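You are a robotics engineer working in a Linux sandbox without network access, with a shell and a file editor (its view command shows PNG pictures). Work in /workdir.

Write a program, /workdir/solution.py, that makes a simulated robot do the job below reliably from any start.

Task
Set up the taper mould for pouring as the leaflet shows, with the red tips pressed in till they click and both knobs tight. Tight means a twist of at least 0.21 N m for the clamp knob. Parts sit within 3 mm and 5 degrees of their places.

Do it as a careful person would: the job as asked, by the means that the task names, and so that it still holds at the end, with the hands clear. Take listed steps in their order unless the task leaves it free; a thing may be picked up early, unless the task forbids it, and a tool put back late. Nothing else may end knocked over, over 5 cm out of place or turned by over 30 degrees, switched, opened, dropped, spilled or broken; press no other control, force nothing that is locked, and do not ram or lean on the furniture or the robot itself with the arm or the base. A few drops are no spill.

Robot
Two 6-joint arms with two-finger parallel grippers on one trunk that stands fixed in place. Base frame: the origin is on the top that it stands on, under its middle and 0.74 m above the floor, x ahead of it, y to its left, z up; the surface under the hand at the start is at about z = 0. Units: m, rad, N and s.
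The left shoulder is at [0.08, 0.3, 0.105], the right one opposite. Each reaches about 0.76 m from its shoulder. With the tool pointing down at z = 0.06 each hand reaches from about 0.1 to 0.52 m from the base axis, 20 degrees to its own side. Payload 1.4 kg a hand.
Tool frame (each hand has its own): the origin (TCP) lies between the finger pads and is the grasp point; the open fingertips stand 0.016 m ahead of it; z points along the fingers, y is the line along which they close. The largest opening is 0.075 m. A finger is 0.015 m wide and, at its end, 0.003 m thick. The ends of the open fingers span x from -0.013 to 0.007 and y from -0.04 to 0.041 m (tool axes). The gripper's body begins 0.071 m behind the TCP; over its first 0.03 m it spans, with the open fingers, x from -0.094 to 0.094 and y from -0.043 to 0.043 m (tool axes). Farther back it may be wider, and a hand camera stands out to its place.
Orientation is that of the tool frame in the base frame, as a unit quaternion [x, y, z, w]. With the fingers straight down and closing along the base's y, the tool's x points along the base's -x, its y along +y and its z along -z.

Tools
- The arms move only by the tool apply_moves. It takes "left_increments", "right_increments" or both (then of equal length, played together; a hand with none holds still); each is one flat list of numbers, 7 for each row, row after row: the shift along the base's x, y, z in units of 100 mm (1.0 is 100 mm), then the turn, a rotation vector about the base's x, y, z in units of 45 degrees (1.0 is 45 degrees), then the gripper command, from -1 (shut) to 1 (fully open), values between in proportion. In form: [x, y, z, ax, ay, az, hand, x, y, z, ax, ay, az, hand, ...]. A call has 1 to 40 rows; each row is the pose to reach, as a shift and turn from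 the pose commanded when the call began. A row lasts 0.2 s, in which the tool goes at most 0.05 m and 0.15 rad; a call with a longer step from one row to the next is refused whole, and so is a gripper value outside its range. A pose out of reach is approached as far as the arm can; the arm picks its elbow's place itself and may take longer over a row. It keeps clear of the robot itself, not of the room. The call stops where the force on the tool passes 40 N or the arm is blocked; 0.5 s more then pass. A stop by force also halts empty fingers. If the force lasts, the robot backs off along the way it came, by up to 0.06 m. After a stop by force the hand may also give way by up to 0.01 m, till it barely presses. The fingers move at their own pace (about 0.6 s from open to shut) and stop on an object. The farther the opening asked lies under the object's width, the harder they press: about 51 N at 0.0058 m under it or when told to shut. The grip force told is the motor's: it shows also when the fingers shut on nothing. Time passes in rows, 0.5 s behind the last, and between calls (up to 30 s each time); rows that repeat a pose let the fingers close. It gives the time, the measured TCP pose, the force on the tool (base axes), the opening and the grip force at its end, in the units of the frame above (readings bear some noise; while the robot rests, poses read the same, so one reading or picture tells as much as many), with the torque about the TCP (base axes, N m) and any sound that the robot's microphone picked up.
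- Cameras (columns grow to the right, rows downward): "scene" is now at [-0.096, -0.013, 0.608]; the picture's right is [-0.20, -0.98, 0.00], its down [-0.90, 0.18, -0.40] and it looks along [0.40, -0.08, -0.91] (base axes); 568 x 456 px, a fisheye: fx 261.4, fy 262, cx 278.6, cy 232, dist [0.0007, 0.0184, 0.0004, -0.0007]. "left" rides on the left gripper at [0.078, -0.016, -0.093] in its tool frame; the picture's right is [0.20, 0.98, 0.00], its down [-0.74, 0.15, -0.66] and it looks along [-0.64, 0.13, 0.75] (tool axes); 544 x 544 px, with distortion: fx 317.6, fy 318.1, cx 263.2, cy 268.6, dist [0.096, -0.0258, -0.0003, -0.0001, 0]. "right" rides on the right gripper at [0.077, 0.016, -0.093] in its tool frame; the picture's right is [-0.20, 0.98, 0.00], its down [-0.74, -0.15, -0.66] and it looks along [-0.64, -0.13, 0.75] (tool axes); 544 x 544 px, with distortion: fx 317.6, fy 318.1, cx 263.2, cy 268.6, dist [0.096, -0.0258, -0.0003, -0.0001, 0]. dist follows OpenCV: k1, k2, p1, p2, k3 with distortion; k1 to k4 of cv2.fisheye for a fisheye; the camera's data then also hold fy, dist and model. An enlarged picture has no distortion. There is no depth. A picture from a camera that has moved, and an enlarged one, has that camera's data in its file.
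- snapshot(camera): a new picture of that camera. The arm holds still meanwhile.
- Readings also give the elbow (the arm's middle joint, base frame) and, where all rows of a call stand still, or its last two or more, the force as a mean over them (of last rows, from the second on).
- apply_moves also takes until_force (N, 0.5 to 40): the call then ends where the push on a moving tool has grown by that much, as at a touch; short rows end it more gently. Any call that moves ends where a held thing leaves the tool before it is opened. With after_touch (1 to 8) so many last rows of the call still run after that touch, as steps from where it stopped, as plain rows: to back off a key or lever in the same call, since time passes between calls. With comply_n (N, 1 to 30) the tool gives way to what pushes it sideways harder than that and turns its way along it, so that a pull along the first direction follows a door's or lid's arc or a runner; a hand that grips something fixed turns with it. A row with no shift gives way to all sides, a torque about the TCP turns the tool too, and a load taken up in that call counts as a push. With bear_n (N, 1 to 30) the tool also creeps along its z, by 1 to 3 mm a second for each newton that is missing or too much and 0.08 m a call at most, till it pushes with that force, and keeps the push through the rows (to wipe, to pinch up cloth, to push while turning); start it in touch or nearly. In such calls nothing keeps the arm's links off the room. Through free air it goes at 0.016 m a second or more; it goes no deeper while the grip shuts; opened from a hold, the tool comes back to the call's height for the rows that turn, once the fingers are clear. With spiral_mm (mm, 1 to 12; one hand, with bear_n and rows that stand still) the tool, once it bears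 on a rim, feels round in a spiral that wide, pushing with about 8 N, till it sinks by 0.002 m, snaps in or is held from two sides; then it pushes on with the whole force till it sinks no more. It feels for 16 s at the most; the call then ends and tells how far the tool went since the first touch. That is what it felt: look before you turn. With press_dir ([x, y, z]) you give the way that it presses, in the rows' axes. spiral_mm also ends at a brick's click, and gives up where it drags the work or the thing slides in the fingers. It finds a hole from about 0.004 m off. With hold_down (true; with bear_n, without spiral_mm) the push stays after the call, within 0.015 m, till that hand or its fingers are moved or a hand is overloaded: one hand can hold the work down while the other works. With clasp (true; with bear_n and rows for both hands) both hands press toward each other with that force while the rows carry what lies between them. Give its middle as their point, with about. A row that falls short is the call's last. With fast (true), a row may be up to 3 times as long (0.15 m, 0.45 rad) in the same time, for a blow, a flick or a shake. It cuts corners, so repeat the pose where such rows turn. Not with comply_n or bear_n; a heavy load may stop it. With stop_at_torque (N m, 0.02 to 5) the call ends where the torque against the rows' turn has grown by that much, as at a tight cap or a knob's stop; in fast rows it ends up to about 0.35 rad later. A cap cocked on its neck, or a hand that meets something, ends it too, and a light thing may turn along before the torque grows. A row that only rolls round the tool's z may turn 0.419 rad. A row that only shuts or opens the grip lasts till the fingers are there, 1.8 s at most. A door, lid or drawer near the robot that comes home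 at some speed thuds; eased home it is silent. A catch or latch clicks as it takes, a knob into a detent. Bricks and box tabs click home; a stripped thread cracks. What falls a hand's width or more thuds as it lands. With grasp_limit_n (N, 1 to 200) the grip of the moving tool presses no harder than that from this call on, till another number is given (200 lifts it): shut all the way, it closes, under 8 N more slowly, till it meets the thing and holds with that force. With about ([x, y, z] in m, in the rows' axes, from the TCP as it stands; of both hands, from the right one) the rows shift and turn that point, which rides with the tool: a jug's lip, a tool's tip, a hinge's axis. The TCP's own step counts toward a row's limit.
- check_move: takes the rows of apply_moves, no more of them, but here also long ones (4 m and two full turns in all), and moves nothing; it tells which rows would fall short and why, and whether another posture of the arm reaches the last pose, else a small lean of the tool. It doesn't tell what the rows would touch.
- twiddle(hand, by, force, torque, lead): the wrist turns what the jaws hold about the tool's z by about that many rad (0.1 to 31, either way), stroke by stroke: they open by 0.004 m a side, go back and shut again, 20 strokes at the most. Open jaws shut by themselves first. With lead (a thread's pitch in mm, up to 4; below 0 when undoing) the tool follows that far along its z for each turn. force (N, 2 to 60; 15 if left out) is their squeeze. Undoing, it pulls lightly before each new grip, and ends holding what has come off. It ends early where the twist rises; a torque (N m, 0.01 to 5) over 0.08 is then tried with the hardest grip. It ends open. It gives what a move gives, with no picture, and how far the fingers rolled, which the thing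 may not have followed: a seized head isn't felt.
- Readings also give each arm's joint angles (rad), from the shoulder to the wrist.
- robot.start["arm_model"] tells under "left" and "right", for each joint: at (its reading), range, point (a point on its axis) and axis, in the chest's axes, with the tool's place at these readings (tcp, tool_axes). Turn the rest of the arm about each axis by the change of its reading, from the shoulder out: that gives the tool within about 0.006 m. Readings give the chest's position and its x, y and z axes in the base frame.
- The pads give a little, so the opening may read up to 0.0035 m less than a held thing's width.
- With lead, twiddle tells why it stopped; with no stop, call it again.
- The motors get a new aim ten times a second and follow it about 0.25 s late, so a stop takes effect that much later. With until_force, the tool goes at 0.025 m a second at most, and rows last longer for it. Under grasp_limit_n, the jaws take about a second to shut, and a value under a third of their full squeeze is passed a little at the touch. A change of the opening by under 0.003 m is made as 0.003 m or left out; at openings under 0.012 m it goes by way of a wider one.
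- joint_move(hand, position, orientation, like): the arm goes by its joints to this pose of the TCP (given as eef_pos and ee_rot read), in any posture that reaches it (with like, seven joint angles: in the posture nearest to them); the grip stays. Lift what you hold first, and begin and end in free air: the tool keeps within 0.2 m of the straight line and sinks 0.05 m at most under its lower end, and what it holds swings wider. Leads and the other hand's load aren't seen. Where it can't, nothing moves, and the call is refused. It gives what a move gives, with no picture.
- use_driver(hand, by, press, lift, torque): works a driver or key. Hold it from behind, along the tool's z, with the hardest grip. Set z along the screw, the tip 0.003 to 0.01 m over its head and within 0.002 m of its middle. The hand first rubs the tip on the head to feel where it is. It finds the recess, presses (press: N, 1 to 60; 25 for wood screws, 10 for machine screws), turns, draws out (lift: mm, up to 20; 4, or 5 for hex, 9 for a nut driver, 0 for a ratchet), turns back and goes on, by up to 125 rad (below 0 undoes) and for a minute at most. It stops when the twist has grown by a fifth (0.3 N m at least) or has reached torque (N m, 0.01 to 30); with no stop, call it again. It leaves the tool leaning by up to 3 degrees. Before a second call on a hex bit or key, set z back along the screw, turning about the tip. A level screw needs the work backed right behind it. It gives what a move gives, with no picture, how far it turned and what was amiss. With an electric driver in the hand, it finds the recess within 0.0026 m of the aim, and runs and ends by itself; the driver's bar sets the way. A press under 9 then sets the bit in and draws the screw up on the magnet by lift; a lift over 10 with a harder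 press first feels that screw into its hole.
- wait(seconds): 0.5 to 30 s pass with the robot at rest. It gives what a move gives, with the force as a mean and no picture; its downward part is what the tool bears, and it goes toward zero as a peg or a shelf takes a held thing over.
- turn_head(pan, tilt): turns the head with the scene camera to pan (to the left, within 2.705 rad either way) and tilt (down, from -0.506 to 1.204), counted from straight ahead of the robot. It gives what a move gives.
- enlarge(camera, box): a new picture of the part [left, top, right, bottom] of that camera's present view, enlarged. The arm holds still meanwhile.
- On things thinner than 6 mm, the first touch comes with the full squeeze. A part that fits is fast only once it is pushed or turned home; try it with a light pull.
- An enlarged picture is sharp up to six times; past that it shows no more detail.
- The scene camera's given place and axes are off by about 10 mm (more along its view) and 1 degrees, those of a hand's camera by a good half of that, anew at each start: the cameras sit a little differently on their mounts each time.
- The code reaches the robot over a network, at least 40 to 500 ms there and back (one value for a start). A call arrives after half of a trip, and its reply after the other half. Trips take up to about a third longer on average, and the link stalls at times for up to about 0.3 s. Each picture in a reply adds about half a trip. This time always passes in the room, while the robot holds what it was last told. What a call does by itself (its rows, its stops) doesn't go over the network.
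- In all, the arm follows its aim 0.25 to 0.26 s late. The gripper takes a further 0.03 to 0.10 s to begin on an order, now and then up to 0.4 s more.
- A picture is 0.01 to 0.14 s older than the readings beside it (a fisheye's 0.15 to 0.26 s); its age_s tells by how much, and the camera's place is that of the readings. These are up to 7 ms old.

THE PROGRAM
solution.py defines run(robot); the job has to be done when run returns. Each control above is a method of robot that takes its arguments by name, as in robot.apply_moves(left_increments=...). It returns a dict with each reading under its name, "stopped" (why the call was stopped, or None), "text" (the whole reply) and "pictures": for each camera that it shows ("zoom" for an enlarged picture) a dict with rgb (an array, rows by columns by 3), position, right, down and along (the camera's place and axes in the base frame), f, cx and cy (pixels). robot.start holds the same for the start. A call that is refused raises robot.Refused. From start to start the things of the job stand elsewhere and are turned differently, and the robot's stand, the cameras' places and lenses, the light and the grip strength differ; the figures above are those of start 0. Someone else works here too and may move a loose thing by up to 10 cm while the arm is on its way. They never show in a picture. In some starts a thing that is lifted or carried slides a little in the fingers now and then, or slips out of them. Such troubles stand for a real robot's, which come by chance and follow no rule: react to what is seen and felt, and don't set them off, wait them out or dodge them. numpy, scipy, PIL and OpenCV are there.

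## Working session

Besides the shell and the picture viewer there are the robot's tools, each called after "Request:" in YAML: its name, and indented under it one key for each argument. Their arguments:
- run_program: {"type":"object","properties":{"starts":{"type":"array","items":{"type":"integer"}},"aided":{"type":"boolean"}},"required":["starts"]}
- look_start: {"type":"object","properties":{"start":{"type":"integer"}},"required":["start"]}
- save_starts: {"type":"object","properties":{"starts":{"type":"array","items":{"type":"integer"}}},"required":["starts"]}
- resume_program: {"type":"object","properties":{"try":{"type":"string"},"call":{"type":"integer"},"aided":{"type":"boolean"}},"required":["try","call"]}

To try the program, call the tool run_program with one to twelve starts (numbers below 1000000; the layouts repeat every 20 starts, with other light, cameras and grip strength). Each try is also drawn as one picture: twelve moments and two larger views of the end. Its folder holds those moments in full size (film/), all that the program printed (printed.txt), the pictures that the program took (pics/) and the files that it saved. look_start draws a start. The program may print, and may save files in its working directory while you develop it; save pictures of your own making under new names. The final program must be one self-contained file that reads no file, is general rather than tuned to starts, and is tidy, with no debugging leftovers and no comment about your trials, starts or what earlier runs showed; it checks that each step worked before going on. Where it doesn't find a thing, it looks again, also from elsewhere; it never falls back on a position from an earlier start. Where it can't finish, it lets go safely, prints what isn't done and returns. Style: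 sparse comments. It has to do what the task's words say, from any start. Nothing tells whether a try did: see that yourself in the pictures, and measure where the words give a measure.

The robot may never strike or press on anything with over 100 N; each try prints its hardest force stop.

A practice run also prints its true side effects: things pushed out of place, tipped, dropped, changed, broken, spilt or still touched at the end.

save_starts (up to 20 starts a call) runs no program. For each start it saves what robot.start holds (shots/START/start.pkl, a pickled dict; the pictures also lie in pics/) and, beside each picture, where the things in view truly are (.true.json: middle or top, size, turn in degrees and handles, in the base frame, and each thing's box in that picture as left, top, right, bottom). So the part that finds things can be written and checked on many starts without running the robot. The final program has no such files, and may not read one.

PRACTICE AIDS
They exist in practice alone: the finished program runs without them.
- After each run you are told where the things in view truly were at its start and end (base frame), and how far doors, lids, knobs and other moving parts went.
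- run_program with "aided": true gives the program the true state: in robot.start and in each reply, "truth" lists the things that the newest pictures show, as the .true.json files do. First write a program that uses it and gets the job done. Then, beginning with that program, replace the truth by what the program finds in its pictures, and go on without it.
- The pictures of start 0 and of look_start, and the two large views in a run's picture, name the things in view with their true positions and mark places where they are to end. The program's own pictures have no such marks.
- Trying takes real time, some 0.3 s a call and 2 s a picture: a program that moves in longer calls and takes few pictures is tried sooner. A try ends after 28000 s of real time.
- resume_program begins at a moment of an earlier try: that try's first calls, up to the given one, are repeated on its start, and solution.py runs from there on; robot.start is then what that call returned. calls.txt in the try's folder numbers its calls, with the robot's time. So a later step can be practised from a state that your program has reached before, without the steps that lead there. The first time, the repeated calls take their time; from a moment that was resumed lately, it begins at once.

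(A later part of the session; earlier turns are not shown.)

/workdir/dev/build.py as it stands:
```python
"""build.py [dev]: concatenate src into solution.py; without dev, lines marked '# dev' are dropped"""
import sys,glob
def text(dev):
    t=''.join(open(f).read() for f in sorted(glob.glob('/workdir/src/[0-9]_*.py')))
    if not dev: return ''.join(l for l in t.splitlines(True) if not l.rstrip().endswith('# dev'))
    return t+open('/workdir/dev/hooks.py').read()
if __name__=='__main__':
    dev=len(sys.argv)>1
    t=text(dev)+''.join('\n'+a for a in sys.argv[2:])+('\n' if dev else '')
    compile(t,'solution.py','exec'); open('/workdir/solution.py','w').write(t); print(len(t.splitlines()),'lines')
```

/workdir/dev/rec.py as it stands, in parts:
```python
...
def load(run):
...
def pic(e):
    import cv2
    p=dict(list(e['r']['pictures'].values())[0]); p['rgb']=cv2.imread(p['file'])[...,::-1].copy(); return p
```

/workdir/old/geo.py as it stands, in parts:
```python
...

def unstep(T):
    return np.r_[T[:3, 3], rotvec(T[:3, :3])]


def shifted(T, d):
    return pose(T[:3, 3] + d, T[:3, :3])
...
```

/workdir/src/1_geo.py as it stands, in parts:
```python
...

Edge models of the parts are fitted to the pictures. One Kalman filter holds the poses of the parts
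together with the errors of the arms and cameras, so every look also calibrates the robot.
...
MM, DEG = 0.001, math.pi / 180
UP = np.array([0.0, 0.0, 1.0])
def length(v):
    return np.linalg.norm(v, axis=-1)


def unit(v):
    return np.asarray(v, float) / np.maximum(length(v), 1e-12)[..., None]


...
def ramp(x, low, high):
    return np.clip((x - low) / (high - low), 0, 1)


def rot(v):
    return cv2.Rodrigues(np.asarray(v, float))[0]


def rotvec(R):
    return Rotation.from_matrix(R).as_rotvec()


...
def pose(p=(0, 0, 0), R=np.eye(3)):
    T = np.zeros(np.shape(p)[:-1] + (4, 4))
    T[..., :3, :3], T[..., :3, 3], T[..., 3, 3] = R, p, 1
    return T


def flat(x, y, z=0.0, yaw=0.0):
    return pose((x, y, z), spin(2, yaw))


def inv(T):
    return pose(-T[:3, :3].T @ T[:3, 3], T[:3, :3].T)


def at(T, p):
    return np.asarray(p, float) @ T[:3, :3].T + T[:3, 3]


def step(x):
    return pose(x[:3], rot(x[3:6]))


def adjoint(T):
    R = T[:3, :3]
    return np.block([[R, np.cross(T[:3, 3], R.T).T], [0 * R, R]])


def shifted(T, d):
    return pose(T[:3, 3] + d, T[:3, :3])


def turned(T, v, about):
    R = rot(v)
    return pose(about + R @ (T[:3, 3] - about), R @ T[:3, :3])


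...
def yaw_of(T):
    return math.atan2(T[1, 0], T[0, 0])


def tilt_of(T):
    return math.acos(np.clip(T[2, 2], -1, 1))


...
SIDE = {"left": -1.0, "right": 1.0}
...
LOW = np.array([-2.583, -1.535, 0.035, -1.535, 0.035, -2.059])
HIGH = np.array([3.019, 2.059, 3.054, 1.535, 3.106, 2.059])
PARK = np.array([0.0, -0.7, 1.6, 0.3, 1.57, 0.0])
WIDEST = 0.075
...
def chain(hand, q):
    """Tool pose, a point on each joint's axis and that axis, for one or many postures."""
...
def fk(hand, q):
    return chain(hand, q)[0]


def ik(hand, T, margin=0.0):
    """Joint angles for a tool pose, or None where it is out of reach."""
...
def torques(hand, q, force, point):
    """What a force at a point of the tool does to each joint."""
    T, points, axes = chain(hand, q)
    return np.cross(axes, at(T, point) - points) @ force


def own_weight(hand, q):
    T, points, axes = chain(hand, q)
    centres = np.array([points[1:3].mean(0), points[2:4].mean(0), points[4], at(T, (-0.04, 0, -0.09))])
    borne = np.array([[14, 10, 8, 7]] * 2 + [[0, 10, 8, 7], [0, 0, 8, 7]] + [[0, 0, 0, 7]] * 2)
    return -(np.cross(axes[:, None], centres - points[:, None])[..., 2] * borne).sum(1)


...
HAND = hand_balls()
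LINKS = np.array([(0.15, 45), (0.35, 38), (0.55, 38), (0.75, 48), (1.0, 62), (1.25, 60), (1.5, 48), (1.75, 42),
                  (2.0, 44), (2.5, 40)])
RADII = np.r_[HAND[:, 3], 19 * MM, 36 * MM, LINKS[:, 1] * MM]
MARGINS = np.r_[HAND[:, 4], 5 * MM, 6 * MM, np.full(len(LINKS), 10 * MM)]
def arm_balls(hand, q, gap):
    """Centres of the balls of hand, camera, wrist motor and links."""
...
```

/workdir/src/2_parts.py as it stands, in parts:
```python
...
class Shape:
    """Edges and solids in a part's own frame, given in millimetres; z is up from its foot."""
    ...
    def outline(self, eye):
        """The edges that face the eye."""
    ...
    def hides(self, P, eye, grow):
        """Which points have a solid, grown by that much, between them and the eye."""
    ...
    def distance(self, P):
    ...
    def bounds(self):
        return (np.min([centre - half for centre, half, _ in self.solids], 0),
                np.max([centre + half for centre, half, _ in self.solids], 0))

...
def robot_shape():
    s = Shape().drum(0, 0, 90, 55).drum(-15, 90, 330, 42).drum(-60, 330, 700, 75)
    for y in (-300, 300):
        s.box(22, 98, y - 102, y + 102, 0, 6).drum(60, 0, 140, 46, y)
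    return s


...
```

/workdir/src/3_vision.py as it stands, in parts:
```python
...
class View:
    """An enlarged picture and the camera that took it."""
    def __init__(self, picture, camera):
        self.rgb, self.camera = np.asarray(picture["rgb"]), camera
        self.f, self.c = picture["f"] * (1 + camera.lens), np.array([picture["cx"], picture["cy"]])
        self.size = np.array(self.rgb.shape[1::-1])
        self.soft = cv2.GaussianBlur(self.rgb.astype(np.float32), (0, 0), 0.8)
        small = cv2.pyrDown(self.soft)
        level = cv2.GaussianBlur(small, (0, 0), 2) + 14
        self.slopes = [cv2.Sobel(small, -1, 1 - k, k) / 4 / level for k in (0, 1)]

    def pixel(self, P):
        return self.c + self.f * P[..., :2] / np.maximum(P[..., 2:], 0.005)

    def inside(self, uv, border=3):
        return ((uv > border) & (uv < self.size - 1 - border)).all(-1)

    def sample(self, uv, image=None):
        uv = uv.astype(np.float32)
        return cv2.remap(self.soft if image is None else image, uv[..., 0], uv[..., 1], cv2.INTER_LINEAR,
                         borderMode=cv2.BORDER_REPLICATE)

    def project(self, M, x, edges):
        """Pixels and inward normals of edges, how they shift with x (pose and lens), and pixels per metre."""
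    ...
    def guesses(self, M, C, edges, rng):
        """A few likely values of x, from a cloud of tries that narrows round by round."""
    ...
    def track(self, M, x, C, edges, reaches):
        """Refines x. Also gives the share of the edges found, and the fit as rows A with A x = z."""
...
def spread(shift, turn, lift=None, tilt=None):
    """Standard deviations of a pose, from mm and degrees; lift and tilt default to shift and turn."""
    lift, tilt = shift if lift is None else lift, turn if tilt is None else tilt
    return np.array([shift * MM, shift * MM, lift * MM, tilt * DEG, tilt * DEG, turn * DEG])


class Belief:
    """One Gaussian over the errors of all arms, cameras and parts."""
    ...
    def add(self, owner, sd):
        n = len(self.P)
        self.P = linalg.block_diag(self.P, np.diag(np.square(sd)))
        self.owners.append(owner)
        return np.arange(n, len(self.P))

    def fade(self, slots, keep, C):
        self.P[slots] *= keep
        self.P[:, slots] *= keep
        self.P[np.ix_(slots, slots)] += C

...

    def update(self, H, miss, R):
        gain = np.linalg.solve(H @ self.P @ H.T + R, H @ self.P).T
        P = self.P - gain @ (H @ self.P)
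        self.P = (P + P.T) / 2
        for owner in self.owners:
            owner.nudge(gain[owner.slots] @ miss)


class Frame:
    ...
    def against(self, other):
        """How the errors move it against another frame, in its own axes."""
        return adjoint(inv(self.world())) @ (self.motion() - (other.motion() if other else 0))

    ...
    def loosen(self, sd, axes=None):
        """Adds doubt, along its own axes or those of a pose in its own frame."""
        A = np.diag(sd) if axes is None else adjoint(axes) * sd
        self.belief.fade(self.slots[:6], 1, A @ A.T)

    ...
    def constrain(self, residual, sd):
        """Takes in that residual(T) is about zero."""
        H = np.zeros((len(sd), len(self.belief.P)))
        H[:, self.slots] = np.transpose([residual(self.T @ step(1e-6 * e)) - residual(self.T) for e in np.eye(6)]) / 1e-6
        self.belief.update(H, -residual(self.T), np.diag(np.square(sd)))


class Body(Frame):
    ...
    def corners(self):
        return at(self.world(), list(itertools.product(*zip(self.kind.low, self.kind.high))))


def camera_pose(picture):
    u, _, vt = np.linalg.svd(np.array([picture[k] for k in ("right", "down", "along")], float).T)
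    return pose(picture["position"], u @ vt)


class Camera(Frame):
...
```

```bash
cd /workdir && python3 - <<'EOF'
import re
p='src/3_vision.py'; s=open(p).read()
s=s.replace('''        self.f, self.c = picture["f"] * (1 + camera.lens), np.array([picture["cx"], picture["cy"]])
''','''        self.nominal, self.c = picture["f"], np.array([picture["cx"], picture["cy"]])
''')
s=s.replace('''    def pixel(self, P):
        return self.c + self.f * P''','''    @property
    def f(self):
        return self.nominal * (1 + self.camera.lens)

    def pixel(self, P):
        return self.c + self.f * P''')
s=s.replace('''    def update(self, H, miss, R):
        gain = np.linalg.solve(H @ self.P @ H.T + R, H @ self.P).T
        P = self.P - gain @ (H @ self.P)
        self.P = (P + P.T) / 2
        for owner in self.owners:
            owner.nudge(gain[owner.slots] @ miss)
''','''    def update(self, measure, R):
        """Iterated Kalman step; measure() gives the Jacobian and the miss for the present state."""
        total = np.zeros(len(self.P))
        for _ in range(3):
            H, miss = measure()
            gain = np.linalg.solve(H @ self.P @ H.T + R, H @ self.P).T
            dx = gain @ (miss + H @ total) - total
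            total += dx
            for owner in self.owners:
                owner.nudge(dx[owner.slots])
        P = self.P - gain @ (H @ self.P)
        self.P = (P + P.T) / 2
''')
s=s.replace('''        H = np.zeros((len(sd), len(self.belief.P)))
        H[:, self.slots] = np.transpose([residual(self.T @ step(1e-6 * e)) - residual(self.T) for e in np.eye(6)]) / 1e-6
        self.belief.update(H, -residual(self.T), np.diag(np.square(sd)))
''','''        def measure():
            H, miss = np.zeros((len(sd), len(self.belief.P))), -residual(self.T)
            H[:, self.slots] = np.transpose([residual(self.T @ step(1e-6 * e)) + miss for e in np.eye(6)]) / 1e-6
            return H, miss

        self.belief.update(measure, np.diag(np.square(sd)))
''')
open(p,'w').write(s)
p='src/1_geo.py'; s=open(p).read()
s=s.replace('''def adjoint(T):''','''def unstep(T):
    return np.r_[T[:3, 3], rotvec(T[:3, :3])]


def adjoint(T):''')
open(p,'w').write(s)
EOF
cat > src/4_arm.py <<'EOF'


# ---------------------------------------------------------------- the arms

STIFFNESS = np.array([80, 80, 80, 10, 10, 10.0])
FRICTION = np.array([0.3, 0.45, 0.5, 0.33, 0.42, 0.4]) * DEG
FLEX = np.array([0, 0.06, 0.04, 0.4, 0.4, 0.2]) * DEG
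PLAY = 0.06 * DEG
SLACK = 0.08 * DEG
PAD = np.array([-5, 0, 6]) * MM


class Trouble(Exception):
    """A step that did not work."""


def between(A, B, shift, turn=0.1):
    """Evenly spaced poses after A, up to B."""
    d, w = B[:3, 3] - A[:3, 3], rotvec(B[:3, :3] @ A[:3, :3].T)
    n = int(max(length(d) / shift, length(w) / turn)) + 1
    return [pose(A[:3, 3] + d * k / n, rot(w * k / n) @ A[:3, :3]) for k in range(1, n + 1)]


def raised(hand, q, height):
    """The posture with the tool that much higher, leaning outward as far as its reach demands."""
    T, _, axes = chain(hand, q)
    T = shifted(T, height * UP)
    for lean in np.arange(0, 1.5, 0.05):
        higher = ik(hand, turned(T, -lean * axes[1], T[:3, 3]), 0.04)
        if higher is not None:
            return higher
    return q


class Arm:
    """One arm. Postures are true joint angles; its orders allow for offsets, friction and load."""

    def __init__(self, robot, belief, hand):
        self.robot, self.belief, self.hand = robot, belief, hand
        self.errors = np.stack([np.zeros(6), FLEX, np.zeros(6)])
        self.slots = belief.add(self, np.r_[1.1, 1.1, 1.1, 1.1, 1.3, 2, 0, 0.05, 0.08, 0.3, 0.4, 0.1, [0.08] * 6] * DEG)
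        self.lag = np.stack([np.zeros(6), FRICTION], 1)
        self.lag_doubt = np.tile(np.diag([0.2 * DEG, 0.12 * DEG]) ** 2, (6, 1, 1))
        self.way, self.q, self.opening = np.zeros(6), None, WIDEST
        self.held, self.calibrated = None, False
        self.read(robot.start)
        self.sent = self.tcp
        self.camera = Camera(belief, hand, robot.start["pictures"][hand], self)

    def read(self, reply):
        self.reply, self.gap = reply, reply[self.hand + "_finger_gap"]
        self.tcp = pose(reply[self.hand + "_eef_pos"], Rotation.from_quat(reply[self.hand + "_ee_rot"]).as_matrix())
        q = np.array(reply[self.hand + "_joint angles"])[[0, 1, 3, 4, 5, 6]]
        finer = ik(self.hand, self.tcp)
        if finer is not None and np.abs(finer - q).max() < DEG:
            q = (q + 2 * finer) / 3
        keep = 1.0 if self.q is None else math.exp(-np.abs(q - self.q).max() / 0.6)
        self.errors[2] *= keep
        self.belief.fade(self.slots[12:], keep, np.eye(6) * ((1 - keep ** 2) * SLACK ** 2 + (0.03 * DEG) ** 2))
        self.q, self.weight = q, own_weight(self.hand, q)

    def nudge(self, dx):
        self.errors = self.errors + dx.reshape(3, 6)

    def error(self, weight):
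        return self.errors[0] + self.errors[1] * weight + self.errors[2] - PLAY * self.way

    def posture(self):
        return self.q + self.error(self.weight)

    def world(self):
        return fk(self.hand, self.posture())

    def motion(self):
        _, points, axes = chain(self.hand, self.posture())
        twists, J = np.c_[np.cross(points, axes), axes].T, np.zeros((6, len(self.belief.P)))
        J[:, self.slots] = np.hstack([twists, twists * self.weight, twists])
        return J

    def balls(self):
        return arm_balls(self.hand, self.posture(), self.gap)

    def sag(self, q):
        """What the held part's weight takes from each joint."""
        if not self.held:
            return np.zeros(6)
        return torques(self.hand, q, self.held.kind.weight * UP, self.held.T[:3, 3]) / STIFFNESS

    def send(self, poses, **options):
        """Plays the poses as rows; tells whether they all ran."""
        poses = [T for A, B in zip([self.sent] + poses, poses) for T in between(A, B, 0.049, 0.147)]
        for k in range(0, len(poses), 40):
            rows = [np.r_[10 * (T[:3, 3] - self.sent[:3, 3]), rotvec(T[:3, :3] @ self.sent[:3, :3].T) * 4 / math.pi,
                          2 * self.opening / WIDEST - 1] for T in poses[k:k + 40]]
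            self.read(self.robot.apply_moves(**{self.hand + "_increments": np.ravel(rows).tolist()}, **options))
            self.sent = poses[k:k + 40][-1]
            if self.reply["stopped"]:
                note("STOPPED", self.hand, self.reply["stopped"])  # dev
                self.sent, self.way = self.tcp, np.zeros(6)
                return False
        return True

    def follow(self, postures, free=True):
        """Goes through the postures, a row for each. In free air it learns how the joints lag."""
        orders, before = [], self.q
        last = self.posture()
        for q in postures:
            self.way = np.clip(self.way + (q - last) / (0.12 * DEG), -1, 1)
            orders.append(q - self.error(own_weight(self.hand, q)) + self.sag(q) + self.lag[:, 0]
                          + self.way * self.lag[:, 1])
            last = q
        if not self.send(list(fk(self.hand, np.array(orders)))):
            return False
        if free:
            self.learn_lag(orders[-1] - self.q - self.sag(self.q), np.abs(self.q - before))
        return True

    def learn_lag(self, lag, moved):
        far = min(moved.max() / 0.5, 1)
        self.lag[:, 0] *= 1 - 0.4 * far
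        self.lag_doubt += np.diag([(0.03 + 0.12 * far) * DEG, 0.01 * DEG]) ** 2
        for j in np.flatnonzero((moved > 0.2 * DEG) & (np.abs(self.way) > 0.9)):
            h, P = np.array([1, self.way[j]]), self.lag_doubt[j]
            gain = P @ h / (h @ P @ h + (0.15 * DEG) ** 2)
            self.lag[j] += gain * np.clip(lag[j] - h @ self.lag[j], -DEG, DEG)
            self.lag_doubt[j] -= np.outer(gain, h @ P)

    def line(self, *goals, pace=0.012, free=True):
        """Straight moves of the tool through the poses."""
        poses = [T for A, B in zip((self.world(),) + goals, goals) for T in between(A, B, pace)]
        postures = [ik(self.hand, T) for T in poses]
        if any(q is None for q in postures):
            raise Trouble("the way is out of reach")
        return self.follow(postures, free)

    def open_to(self, opening):
        self.opening = min(opening, WIDEST)
        return self.send([self.sent])

    def push(self, force, point, rows=6):
        """Builds up a force at a point of the tool, by orders that lie as far off as the joints yield."""
        q = self.q + self.sag(self.q) + self.lag[:, 0]
        give = torques(self.hand, self.q, force, point) / STIFFNESS
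        return self.send([fk(self.hand, q + give * share) for share in np.linspace(0, 1, rows + 1)[1:]])

    def relax(self):
        self.way = np.zeros(6)
        return self.send(between(self.sent, fk(self.hand, self.q + self.sag(self.q) + self.lag[:, 0]), 0.025))
EOF
cat > src/5_room.py <<'EOF'


# ---------------------------------------------------------------- the room: what is where, and ways through it

CLEAR = 0.025
FLOOR = np.diag(np.r_[spread(0.12, 0.08), 1e-4] ** 2)


class Room:
    def __init__(self, robot):
        self.robot, self.rng, self.belief = robot, np.random.default_rng(0), Belief()
        self.arms = [Arm(robot, self.belief, hand) for hand in SIDE]
        self.scene = Camera(self.belief, "scene", robot.start["pictures"]["scene"])
        self.head = camera_pose(robot.start["pictures"]["scene"])
        self.stand, self.walls = robot_shape(), Shape()
        counts = {BASE: 1, RACK: 1, BLOCK: 1, TIP: 5, BRACE: 1, TUBE: 5, TROUGH: 1, KNOB: 2, BRIDGE: 1, PIN: 5}
        self.parts = {kind: [Body(self.belief, kind) for _ in range(n)] for kind, n in counts.items()}
        self.base = self.parts[BASE][0]

    def bodies(self):
        return [body for group in self.parts.values() for body in group if body.known]

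    def family(self, body):
        return [body] + [kin for child in self.bodies() if child.parent is body for kin in self.family(child)]

    # -------- looking

    def turn_head(self, pan, tilt):
        self.robot.turn_head(pan=pan, tilt=tilt)
        head = camera_pose(self.robot.snapshot(camera="scene")["pictures"]["scene"])
        self.scene.T, self.head = head @ inv(self.head) @ self.scene.T, head
        self.scene.loosen(spread(3, 0.4))

    def look(self, camera, points, border=12):
        box = camera.box(np.reshape(points, (-1, 3)), border)
        return View(self.robot.enlarge(camera=camera.name, box=box)["pictures"]["zoom"], camera)

    def behind_arms(self, P, camera):
        eye, hidden = camera.world()[:3, 3], np.zeros(len(P), bool)
        rays, far = unit(P - eye), length(P - eye)
        for arm in self.arms:
            centres = arm.balls() - eye
            radii = RADII + (1 * MM if camera is arm.camera else 4 * MM if arm.calibrated else 12 * MM)
            centres, radii = (a[length(centres) > radii + 0.025] for a in (centres, radii))
            along = rays @ centres.T
            hidden |= (((centres ** 2).sum(1) - along ** 2 < radii ** 2) & (along > 0) & (along < far[:, None])).any(1)
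        return hidden

    def visible(self, view, body, x):
        """The edges of a body and what it carries that the view shows, were the body moved by x."""
        T, camera, family = body.world(), view.camera.world(), self.family(body)
        eye = at(inv(T @ step(x)), camera[:3, 3])
        places, edges = [inv(T) @ kin.world() for kin in family], []
        for kin, place in zip(family, places):
            own = kin.kind.shape.outline(at(inv(place), eye))
            own["point"] = at(place, own["point"])
            own["along"], own["inward"] = own["along"] @ place[:3, :3].T, own["inward"] @ place[:3, :3].T
            edges.append(own)
        edges = np.concatenate(edges)
        for kin, place in zip(family, places):
            edges = edges[~kin.kind.shape.hides(at(inv(place), edges["point"]), at(inv(place), eye), -0.6 * MM)]
        whole, P = len(edges), at(T @ step(x), edges["point"])
        seen = view.inside(view.pixel(at(inv(camera), P))) & ~self.behind_arms(P, view.camera)
        for other in self.bodies():
            if other not in family:
                back = inv(other.world())
                seen[seen] = ~other.kind.shape.hides(at(back, P[seen]), at(back, camera[:3, 3]), 0.5 * MM)
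        return edges[seen], seen.sum() / max(whole, 1)

    def see(self, view, body, least=0.45, doubt=None):
        """Fits a body to a view and takes that in. False where it isn't there, None where it is hidden.

        With doubt, the body may have moved by about that much since it was last seen.
        """
        camera, lens = view.camera, np.eye(len(self.belief.P))[view.camera.slots[6]]
        M, H = inv(camera.world()) @ body.world(), np.vstack([body.against(camera), lens])
        loose = np.diag(np.r_[np.zeros(6) if doubt is None else doubt, 0] ** 2)
        C = H @ self.belief.P @ H.T + FLOOR + loose
        edges, shown = self.visible(view, body, np.zeros(6))
        if len(edges) < 14 or shown < 0.12:
            return None
        fits = [view.track(M, x, C, edges, (5, 3, 2)) for x in view.guesses(M, C, edges, self.rng)]
        x = max(fits, key=lambda fit: fit[1] - 0.004 * fit[0] @ np.linalg.solve(C, fit[0]))[0]
        edges, shown = self.visible(view, body, x)
        if len(edges) < 14 or shown < 0.12:
            return None
        x, share, A, z = view.track(M, x, C, edges, (3, 2, 2))
        R = np.eye(7) + A @ FLOOR @ A.T
        surprise = self.belief.surprise(A @ H, z, R + A @ loose @ A.T)
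        trace(view, body, M, x, edges, shown, share, surprise)  # dev
        if share < least or surprise > 45:
            return False
        fitted, zoom = M @ step(x), camera.lens + x[6]

        def measure():
            off = np.r_[unstep(inv(fitted) @ inv(camera.world()) @ body.world()), camera.lens - zoom]
            return A @ np.vstack([body.against(camera), lens]), z - A @ (x + off)

        body.loosen(np.sqrt(loose.diagonal()[:6]))
        self.belief.update(measure, R)
        return True

    # -------- moving

    def clearance(self, arm, postures, gap, skip=()):
        """For each posture, how far arm and load keep from everything, beyond the margins."""
        P, size = arm_balls(arm.hand, postures, gap), RADII + MARGINS
        hand, links = slice(0, len(RADII) - len(LINKS)), np.arange(len(RADII) - len(LINKS), len(RADII))
        if arm.held:
            T = fk(arm.hand, postures) @ arm.held.T
            P = np.concatenate([P, arm.held.kind.skin @ T[:, :3, :3].transpose(0, 2, 1) + T[:, None, :3, 3]], 1)
            size = np.r_[size, np.zeros(len(arm.held.kind.skin))]
        d = np.full(P.shape[:2], 1.0)
        solids = [(pose(), self.stand), (pose(), self.walls)]
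        solids += [(b.world(), b.kind.shape) for b in self.bodies() if b is not arm.held and b not in skip]
        for T, shape in solids:
            if shape.solids:
                low, high = shape.bounds()
                near = length(P - at(T, (low + high) / 2)) < length(high - low) / 2 + size + CLEAR
                near[:, links[:3]] &= shape is not self.stand
                d[near] = np.minimum(d[near], shape.distance(at(inv(T), P[near])))
        other = self.arms[1 - self.arms.index(arm)]
        for k in [*range(0, 9, 2), *range(len(HAND), len(RADII))]:
            d = np.minimum(d, length(P - other.balls()[k]) - RADII[k])
        for k in links[:7]:
            d[:, hand] = np.minimum(d[:, hand], length(P[:, hand] - P[:, k, None]) - RADII[k])
        return (np.minimum(d, P[..., 2]) - size).min(1)

    def rate(self, arm, routes):
        """For each route of postures: its cost, closely spaced postures, and the rows needed up to each."""
        paths = []
        for route in routes:
            route = np.array(route)
            sweep = length(np.diff(arm_balls(arm.hand, route, 0.0), axis=0)).max(1)
            marks = np.r_[0, np.cumsum(sweep + 0.05 * length(np.diff(route, axis=0)) + 1e-6)]
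            s = np.linspace(0, 1, 8 + int(marks[-1] / 0.022))
            s = marks[-1] * (s - 0.1 * np.sin(2 * math.pi * s))
            paths.append(np.stack([np.interp(s, marks, angles) for angles in route.T], 1))
        room = self.clearance(arm, np.concatenate(paths), max(arm.gap, arm.opening))
        rated = []
        for path, c in zip(paths, np.split(room, np.cumsum([len(p) for p in paths]))):
            T = fk(arm.hand, path)
            shift = length(np.diff(T[:, :3, 3], axis=0))
            turn = length(np.diff(T[:, :3, :3], axis=0).reshape(-1, 9)) / math.sqrt(2)
            sweep, tight = np.maximum(shift, 0.15 * turn), np.minimum(c[1:], c[:-1])
            rows = np.max([shift / 0.043, turn / 0.128, sweep / (0.008 + 1.4 * np.maximum(tight, 0))], 0)
            hit = max(min(c[0], c[-1], 2 * MM) - c.min(), 0)
            cost = rows.sum() + 300 * sweep @ (1 - ramp(tight, 0, CLEAR)) ** 2 + 2e4 * hit
            rated.append((cost, hit, path, np.r_[0, np.cumsum(rows)]))
        return rated

    def travel(self, arm, goal):
        """Moves to a posture round whatever is in the way, the slower the closer it comes."""
        start = arm.posture()
        ups = [[raised(arm.hand, q, h) if h else q for h in (0, 0.035, 0.08, 0.16)] for q in (start, goal)]
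        routes = [[start, a, (a + b) / 2, b, goal] for a in ups[0] for b in ups[1]]
        best = None
        for attempt in range(10):
            for route, rating in zip(routes, self.rate(arm, routes)):
                if best is None or rating[0] < best[0][0]:
                    best = rating, route
            (cost, hit, path, rows), route = best
            if hit == 0 and (cost < rows[-1] + 14 or attempt > 2):
                break
            noise = self.rng.normal(size=(20, 3, 6)) * self.rng.choice([0.05, 0.15, 0.4], (20, 1, 1))
            noise[:, 1, 1] -= np.abs(noise[:, 1, 0])
            routes = [[start, *np.clip(route[1:4] + n * [[0.4], [1], [0.4]], LOW + 0.05, HIGH - 0.05), goal] for n in noise]
        note("travel", arm.hand, "tries", attempt, "cost %.0f rows %.0f hit %.1f" % (cost, rows[-1], hit / MM))  # dev
        if hit > 2 * MM:
            raise Trouble("there is no free way")
        ticks = np.linspace(0, rows[-1], int(rows[-1]) + 2)
        ticks = np.r_[ticks[1:-1], ticks[-1] - 0.3 * ticks[1], ticks[-1]]
        if not arm.follow(np.stack([np.interp(ticks, rows, angles) for angles in path.T], 1)):
            raise Trouble("the arm was stopped")

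    def park(self, arm):
        if np.abs(arm.posture() - PARK).max() > 0.1:
            self.travel(arm, PARK)
EOF
cat > src/6_find.py <<'EOF'


# ---------------------------------------------------------------- finding things on the table

CELL = 0.003
GRID = np.stack(np.meshgrid(np.arange(-0.15, 0.84, CELL), np.arange(-0.9, 1.05, CELL), indexing="ij"), -1)


def colours(view):
    """How much each pixel looks like each of the colours in the job."""
    r, g, b = np.log(view.soft + 8).transpose(2, 0, 1)
    wood = ramp(r - b, 0.4, 0.55) * ramp(r - g, 0.1, 0.18) * ramp(r - g, 0.62, 0.52) * ramp(g - b, 1.1, 0.95)
    light = g - (np.percentile(g[wood > 0.5], 60) if wood.mean() > 0.03 else np.median(g))
    grey = ramp(r - b, 0.6, 0.4)
    return {"wood": wood * ramp(light, -0.9, -0.6),
            "red": ramp(r - g, 0.75, 1.1),
            "teal": ramp(g - r, 0.0, 0.15) * ramp(b - r, -0.1, 0.05) * ramp(light, 0.3, 0.0),
            "gold": ramp(g - b, 0.9, 1.25) * ramp(r - g, 0.65, 0.5),
            "brown": ramp(r - g, 0.25, 0.42) * ramp(r - g, 1.0, 0.8) * ramp(light, -0.35, -0.7),
            "black": grey * ramp(light, -0.25, -0.55),
            "pale": grey * ramp(light, -0.6, -0.2),
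            "white": grey * ramp(light, 0.1, 0.4)}


# The patch by which a kind is spotted: colour, height over its foot, half length and half width (mm).
PATCHES = {BASE: ("teal", 10, 170, 40), TIP: ("red", 14, 14, 14), BRACE: ("brown", 7, 165, 22),
           TUBE: ("black", 100, 8, 8), TROUGH: ("pale", 14, 165, 26), KNOB: ("black", 19, 15, 15),
           BRIDGE: ("gold", 10, 114, 8), PIN: ("white", 146, 7, 7)}
HOLDERS = {RACK: (TUBE, 0.048), BLOCK: (PIN, 0.045)}


class Survey:
    """Views of the table, laid out as maps from above."""

    def __init__(self, room, views):
        self.room, self.views = room, []
        for view in views:
            T, coarse = view.camera.world(), np.mgrid[0:view.size[1]:6, 0:view.size[0]:6][::-1].transpose(1, 2, 0)
            rays = np.c_[(coarse.reshape(-1, 2) - view.c) / view.f, np.ones(coarse.size // 2)]
            hidden = room.behind_arms(at(T, unit(rays)), view.camera).reshape(coarse.shape[:2])
            free = cv2.resize(1 - hidden.astype(np.float32), tuple(int(n) for n in view.size))
            self.views.append((view, inv(T), colours(view), free))

    def map(self, colour, height):
        total, weight = np.zeros(GRID.shape[:2], np.float32), 1e-3
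        for view, back, maps, free in self.views:
            uv = view.pixel(at(back, np.dstack([GRID, np.full(GRID.shape[:2], height)])))
            seen = view.inside(uv) * view.sample(uv, free)
            total, weight = total + seen * view.sample(uv, cv2.blur(maps[colour], (3, 3))), weight + seen
        return total / weight

    def spots(self, kind, offsets=(0.0,), count=4):
        """The likeliest poses of a part, or of a row of them."""
        colour, height, long, wide = PATCHES[kind]
        image = self.map(colour, kind.stand + height * MM)
        n = int((long + 30 + np.abs(offsets).max() / MM) * MM / CELL)
        x, y = np.mgrid[-n:n + 1, -n:n + 1] * CELL / MM
        scores, period = [], 2 * math.pi if abs(sum(offsets)) > MM else math.pi
        yaws = np.arange(0, period, 3 * DEG) if kind.long or np.any(offsets) else [0.0]
        for yaw in yaws:
            u, v = x * math.cos(yaw) + y * math.sin(yaw), y * math.cos(yaw) - x * math.sin(yaw)
            d = np.min([np.maximum(abs(u - o / MM) - long, abs(v) - wide) if kind.long else np.hypot(u - o / MM, v) - wide
                        for o in offsets], 0)
            inner, band = ramp(d, 2, -1), (d > 7) & (d < 19)
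            scores.append(cv2.filter2D(image, -1, inner / inner.sum() - band / band.sum()))
        best, which, found = np.max(scores, 0), np.argmax(scores, 0), []
        for _ in range(count):
            cell = np.unravel_index(best.argmax(), best.shape)
            if best[cell] > 0.2:
                found.append(flat(*GRID[cell], kind.stand, yaws[which[cell]]))
                note("spot", kind.name, GRID[cell].round(3), round(yaws[which[cell]] / DEG), round(best[cell], 2))  # dev
            best[length(GRID - GRID[cell]) < 0.03 + 0.3 * long * MM] = 0
        return found

    def walls(self):
        """The walls that bound the table, and whatever large and white stands on it."""
        wood = cv2.morphologyEx((self.map("wood", 0) > 0.5).astype(np.uint8), cv2.MORPH_OPEN, np.ones((9, 9))) > 0
        white = cv2.morphologyEx((self.map("pale", 0) > 0.5).astype(np.uint8), cv2.MORPH_CLOSE, np.ones((3, 3)))
        wood &= GRID[..., 0] > 0.05
        shape = Shape()
        if wood.any():
            back, left = np.percentile(GRID[wood], 99.9, axis=0) / MM
            shape.box(back, 1500, -1500, 1500, 0, 1500).box(-500, 1500, max(left, 400), 1500, 0, 1500)
            note("walls", back, left)  # dev
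            white[(GRID[..., 0] < 0.3) | (GRID[..., 0] > (back - 30) * MM) | (wood.sum(0) < 20)] = 0
            white[:, GRID[0, :, 1] > (left - 30) * MM] = 0
            count, labels, stats, _ = cv2.connectedComponentsWithStats(cv2.erode(white, np.ones((2, 2))))
            for k in range(1, count):
                if stats[k, cv2.CC_STAT_AREA] > 0.022 / CELL ** 2:
                    P = GRID[labels == k] / MM
                    front = np.percentile(P[:, 0], 3)
                    foot = P[P[:, 0] < front + 25, 1]
                    for z in range(0, 300, 50):
                        shape.box(front - 3 + 0.15 * z, back, foot.min() - 5, foot.max() + 5, z, z + 50)
                    note("leaflet", front, foot.min(), foot.max())  # dev
        return shape


class Finder:
    def __init__(self, room):
        self.room = room

    def scan(self, centres=tuple(itertools.product((0.1, 0.43), (-0.52, -0.16, 0.2, 0.6))), size=0.21):
        square = np.array([(-1, -1, 0), (-1, 1, 0), (1, -1, 0), (1, 1, 0)]) * size
        return Survey(self.room, [self.room.look(self.room.scene, square + [*c, 0], 0) for c in centres])

    def try_spot(self, body, T, camera):
        """Looks closely at a spot, and keeps the body there if it fits."""
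        room, was = self.room, body.T
        middle = at(T, (body.kind.low + body.kind.high) / 2)
        if any(other.kind.shape.distance(at(inv(other.world()), [middle]))[0] < 4 * MM for other in room.bodies()
               if other not in room.family(body)) or room.stand.distance(middle[None])[0] < 0.02:
            return False
        sd = spread(14, 2.5 if body.kind.long else 14 if body.kind.period else 0.1, 0.1, 0.1)
        body.put(T, sd)
        view = room.look(camera, [kin.corners() for kin in room.family(body)])
        body.known = bool(room.see(view, body, 0.5))
        if not body.known:
            body.T = was
        return body.known

    def find(self, survey, body, camera):
        room, kind = self.room, body.kind
        if kind not in HOLDERS:
            return any(self.try_spot(body, T, camera) for T in survey.spots(kind, count=3 + 2 * len(room.parts[kind])))
        member, pitch = HOLDERS[kind]
        for k, child in enumerate(room.parts[member]):
            child.put(flat((k - 2) * pitch, 0, member.stand), spread(0.3, 0.1, 0.1, 0.8 if member is PIN else 0.3), body)
        for T in survey.spots(member, [child.T[0, 3] for child in room.parts[member]]):
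            if self.try_spot(body, shifted(T, -member.stand * UP), camera):
                return True
        for child in room.parts[member]:
            child.known = False
        return False

    def find_all(self, survey, camera):
        for kind in (BASE, BLOCK, RACK, TROUGH, BRACE, BRIDGE, TIP, KNOB):
            for body in self.room.parts[kind]:
                if not body.known and not self.find(survey, body, camera):
                    break
EOF
cat > src/7_job.py <<'EOF'


def run(robot):
    robot = Rec(robot)  # dev
    room = Room(robot)
    for arm in room.arms:
        arm.follow(np.linspace(arm.posture(), PARK, 19)[1:])
    room.turn_head(0.0, 1.1)
    finder = Finder(room)
    survey = finder.scan()
    room.walls = survey.walls()
    finder.find_all(survey, room.scene)
    print({k.name: sum(b.known for b in g) for k, g in room.parts.items() if not all(b.known for b in g)})
    state(room)  # dev
EOF
cat > dev/hooks.py <<'EOF'


# ================================================================ dev hooks
import os, pickle, time, sys
np.set_printoptions(precision=2, suppress=True, linewidth=200)
OPT = {}
DEV = dict(rec=None, log=None, k=0, dir='.')


def note(*a):
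    if DEV['log'] is None:
        DEV['log'] = open(DEV['dir'] + '/notes.txt', 'w')
    r = DEV['rec']
    print(f'[{r.n} {r.t:.0f}s]' if r else '', *a, file=DEV['log'], flush=True)


def trace(view, body, M, x, edges, shown, share, surprise):
    DEV['k'] += 1
    note(f'  see#{DEV["k"]} {view.camera.name} {body.kind.name} n={len(edges)} shown={shown:.2f} share={share:.2f} chi={surprise:.0f}',
         (x[:3] / MM).round(1), (x[3:6] / DEG).round(1))
    if OPT.get('draw', True):
        im = view.rgb[..., ::-1].copy()
        for X, c in ((np.zeros(7), (255, 0, 255)), (x, (0, 255, 0))):
            for p in view.project(M, X, edges)[0]:
                if np.abs(p).max() < 2000:
                    cv2.circle(im, tuple(np.rint(p * 8).astype(int).tolist()), 7, c, -1, cv2.LINE_AA, 3)
        cv2.imwrite(f'{DEV["dir"]}/see{DEV["k"]:04d}.jpg', im, [cv2.IMWRITE_JPEG_QUALITY, 80])


NAMES = dict(base='mould base', tip='mould tip', brace='tube brace', tube='mould tube', trough='pouring trough',
             knob='clamp knob', bridge='wick bridge', pin='wick pin')


def state(room, only=None):
    truth = DEV['rec'].truth
    for b in room.bodies():
        if only is not None and b not in only:
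            continue
        m = b.middle()
        c = [t for t in truth if t['name'] == NAMES.get(b.kind.name)]
        t = min(c, key=lambda t: length(t['centre'] - m)) if c else None
        sd = np.sqrt(np.diag(b.against(None) @ room.belief.P @ b.against(None).T))
        note('   ', b.kind.name, (m / MM).round(1), 'yaw %.1f tilt %.1f' % (yaw_of(b.world()) / DEG, tilt_of(b.world()) / DEG), 'sd', (sd[:3] / MM).round(1),
             *(('true', (np.array(t['centre']) / MM).round(), t['yaw'], t['tilt']) if t and length(t['centre'] - m) < 0.05 else ()))


class Rec:
    def __init__(s, robot):
        s.r, s.Refused, s.start, s.n, s.t, s.truth = robot, robot.Refused, robot.start, 0, 0.0, []
        s.f = None if hasattr(robot, 'replay') else open('log.pkl', 'wb')
        DEV['rec'] = s
        s.put('start', {}, robot.start)

    def put(s, name, kw, r):
        s.t = r.get('time', s.t)
        t = r.get('truth')
        if t:
            s.truth = t['things'] if isinstance(t, dict) else t
        if s.f:
            d = dict(r, pictures={c: dict(p, rgb=None) for c, p in r.get('pictures', {}).items()})
            pickle.dump(dict(n=s.n, name=name, kw=kw, r=d, tag=''), s.f)
            s.f.flush()

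    def __getattr__(s, name):
        if name.startswith('__'):
            raise AttributeError(name)
        f = getattr(s.r, name)

        def g(**kw):
            r = f(**kw)
            s.n += 1
            s.put(name, kw, r)
            return r
        return g
EOF
cat > dev/replay.py <<'EOF'
"""replay.py RUN: feeds a recorded run's replies to the present code (valid while the calls are the same)"""
import sys,os,glob,shutil; sys.path.insert(0,'/workdir/dev')
import rec,build,cv2
class End(BaseException): pass
class Replay:
    replay=True
    class Refused(Exception): pass
    def __init__(s,run): s.log=rec.load(run); s.k=0; s.start=s.get()
    def get(s):
        r=dict(s.log[s.k]['r']); r['pictures']={c:dict(p,rgb=cv2.imread(p['file'])[...,::-1].copy()) for c,p in r['pictures'].items()}; s.k+=1; return r
    def __getattr__(s,name):
        def g(**kw):
            if s.k>=len(s.log) or s.log[s.k]['name']!=name: raise End(f'call {s.k}: {name}')
            return s.get()
        return g
def code():
    import types
    open('/workdir/dev/_sol.py','w').write(build.text(True))
    import _sol; return _sol
if __name__=='__main__':
    S=code(); shutil.rmtree('/workdir/rp',ignore_errors=True); os.makedirs('/workdir/rp'); S.DEV['dir']='/workdir/rp'
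    for a in sys.argv[2:]: exec(a,S.__dict__)
    try: S.run(Replay(sys.argv[1]))
    except End as e: print('replay ended at',e)
EOF
cat > dev/t_find.py <<'EOF'
from replay import *
import time
S=code(); globals().update({k:v for k,v in S.__dict__.items() if not k.startswith('__')}); DEV['dir']='/workdir/rp'; os.makedirs('/workdir/rp',exist_ok=True)
r=Replay(sys.argv[1]); room=Room(Rec(r)); views=[]
for e in r.log:
    if e['name']=='apply_moves' and not views:
        for a in room.arms: a.read(e['r'])
    if e['name']=='enlarge' and len(views)<8:
        p=rec.pic(e); room.scene.T=camera_pose(p); views.append(View(p,room.scene))
t=time.time(); sv=Survey(room,views); print(time.time()-t); room.walls=sv.walls()
for k in PATCHES: sv.spots(k,np.arange(-2,3)*{TUBE:.048,PIN:.045}[k] if k in(TUBE,PIN) else (0.0,),7 if k in(TIP,KNOB) else 2)
print(time.time()-t)
ims=[sv.map(c,z)[::-1,::-1] for c,z in (('wood',0),('red',.012),('teal',.01),('gold',.01),('brown',.02),('black',.02),('pale',.01),('white',.15))]
cv2.imwrite('/workdir/pics/m.png',255*np.vstack([np.hstack(ims[k:k+2]) for k in (0,2,4,6)]))
EOF
python3 dev/build.py dev && cd dev && python3 t_find.py 012 && cat ../rp/notes.txt
```

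```text
1220 lines
0.2357795238494873
4.666942834854126
[0 0s] walls 675.0000000000007 888.0000000000016
[0 0s] leaflet 468.0000000000005 75.00000000000084 561.0000000000011
[0 0s] spot base [0.27 0.27] 96 0.92
[0 0s] spot base [0.26 0.35] 96 0.64
[0 0s] spot tip [0.17 0.48] 0 0.88
[0 0s] spot tip [0.19 0.56] 0 0.84
[0 0s] spot tip [0.16 0.62] 0 0.81
[0 0s] spot tip [0.42 0.72] 0 0.79
[0 0s] spot tip [0.4 0.7] 0 0.6
[0 0s] spot tip [ 0.3  -0.59] 0 0.21
[0 0s] spot brace [0.38 0.07] 87 0.53
[0 0s] spot brace [ 0.38 -0.01] 90 0.39
[0 0s] spot tube [0.29 0.59] 90 0.83
[0 0s] spot tube [0.29 0.64] 90 0.69
[0 0s] spot trough [ 0.68 -0.07] 87 0.73
[0 0s] spot trough [-0.15 -0.38] 0 0.67
[0 0s] spot knob [ 0.12 -0.09] 0 0.93
[0 0s] spot knob [0.16 0.24] 0 0.92
[0 0s] spot knob [0.26 0.34] 0 0.66
[0 0s] spot knob [ 0.24 -0.47] 0 0.66
[0 0s] spot knob [ 0.14 -0.32] 0 0.65
[0 0s] spot knob [ 0.2  -0.47] 0 0.61
[0 0s] spot knob [0.28 0.11] 0 0.61
[0 0s] spot bridge [-0.02  0.35] 93 0.43
[0 0s] spot bridge [-0.01  0.28] 93 0.43
[0 0s] spot pin [ 0.2  -0.07] 93 0.91
[0 0s] spot pin [ 0.21 -0.11] 93 0.73[ WARN:0@5.842] global loadsave.cpp:1063 imwrite_ Unsupported depth image for selected encoder is fallbacked to CV_8U.
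```

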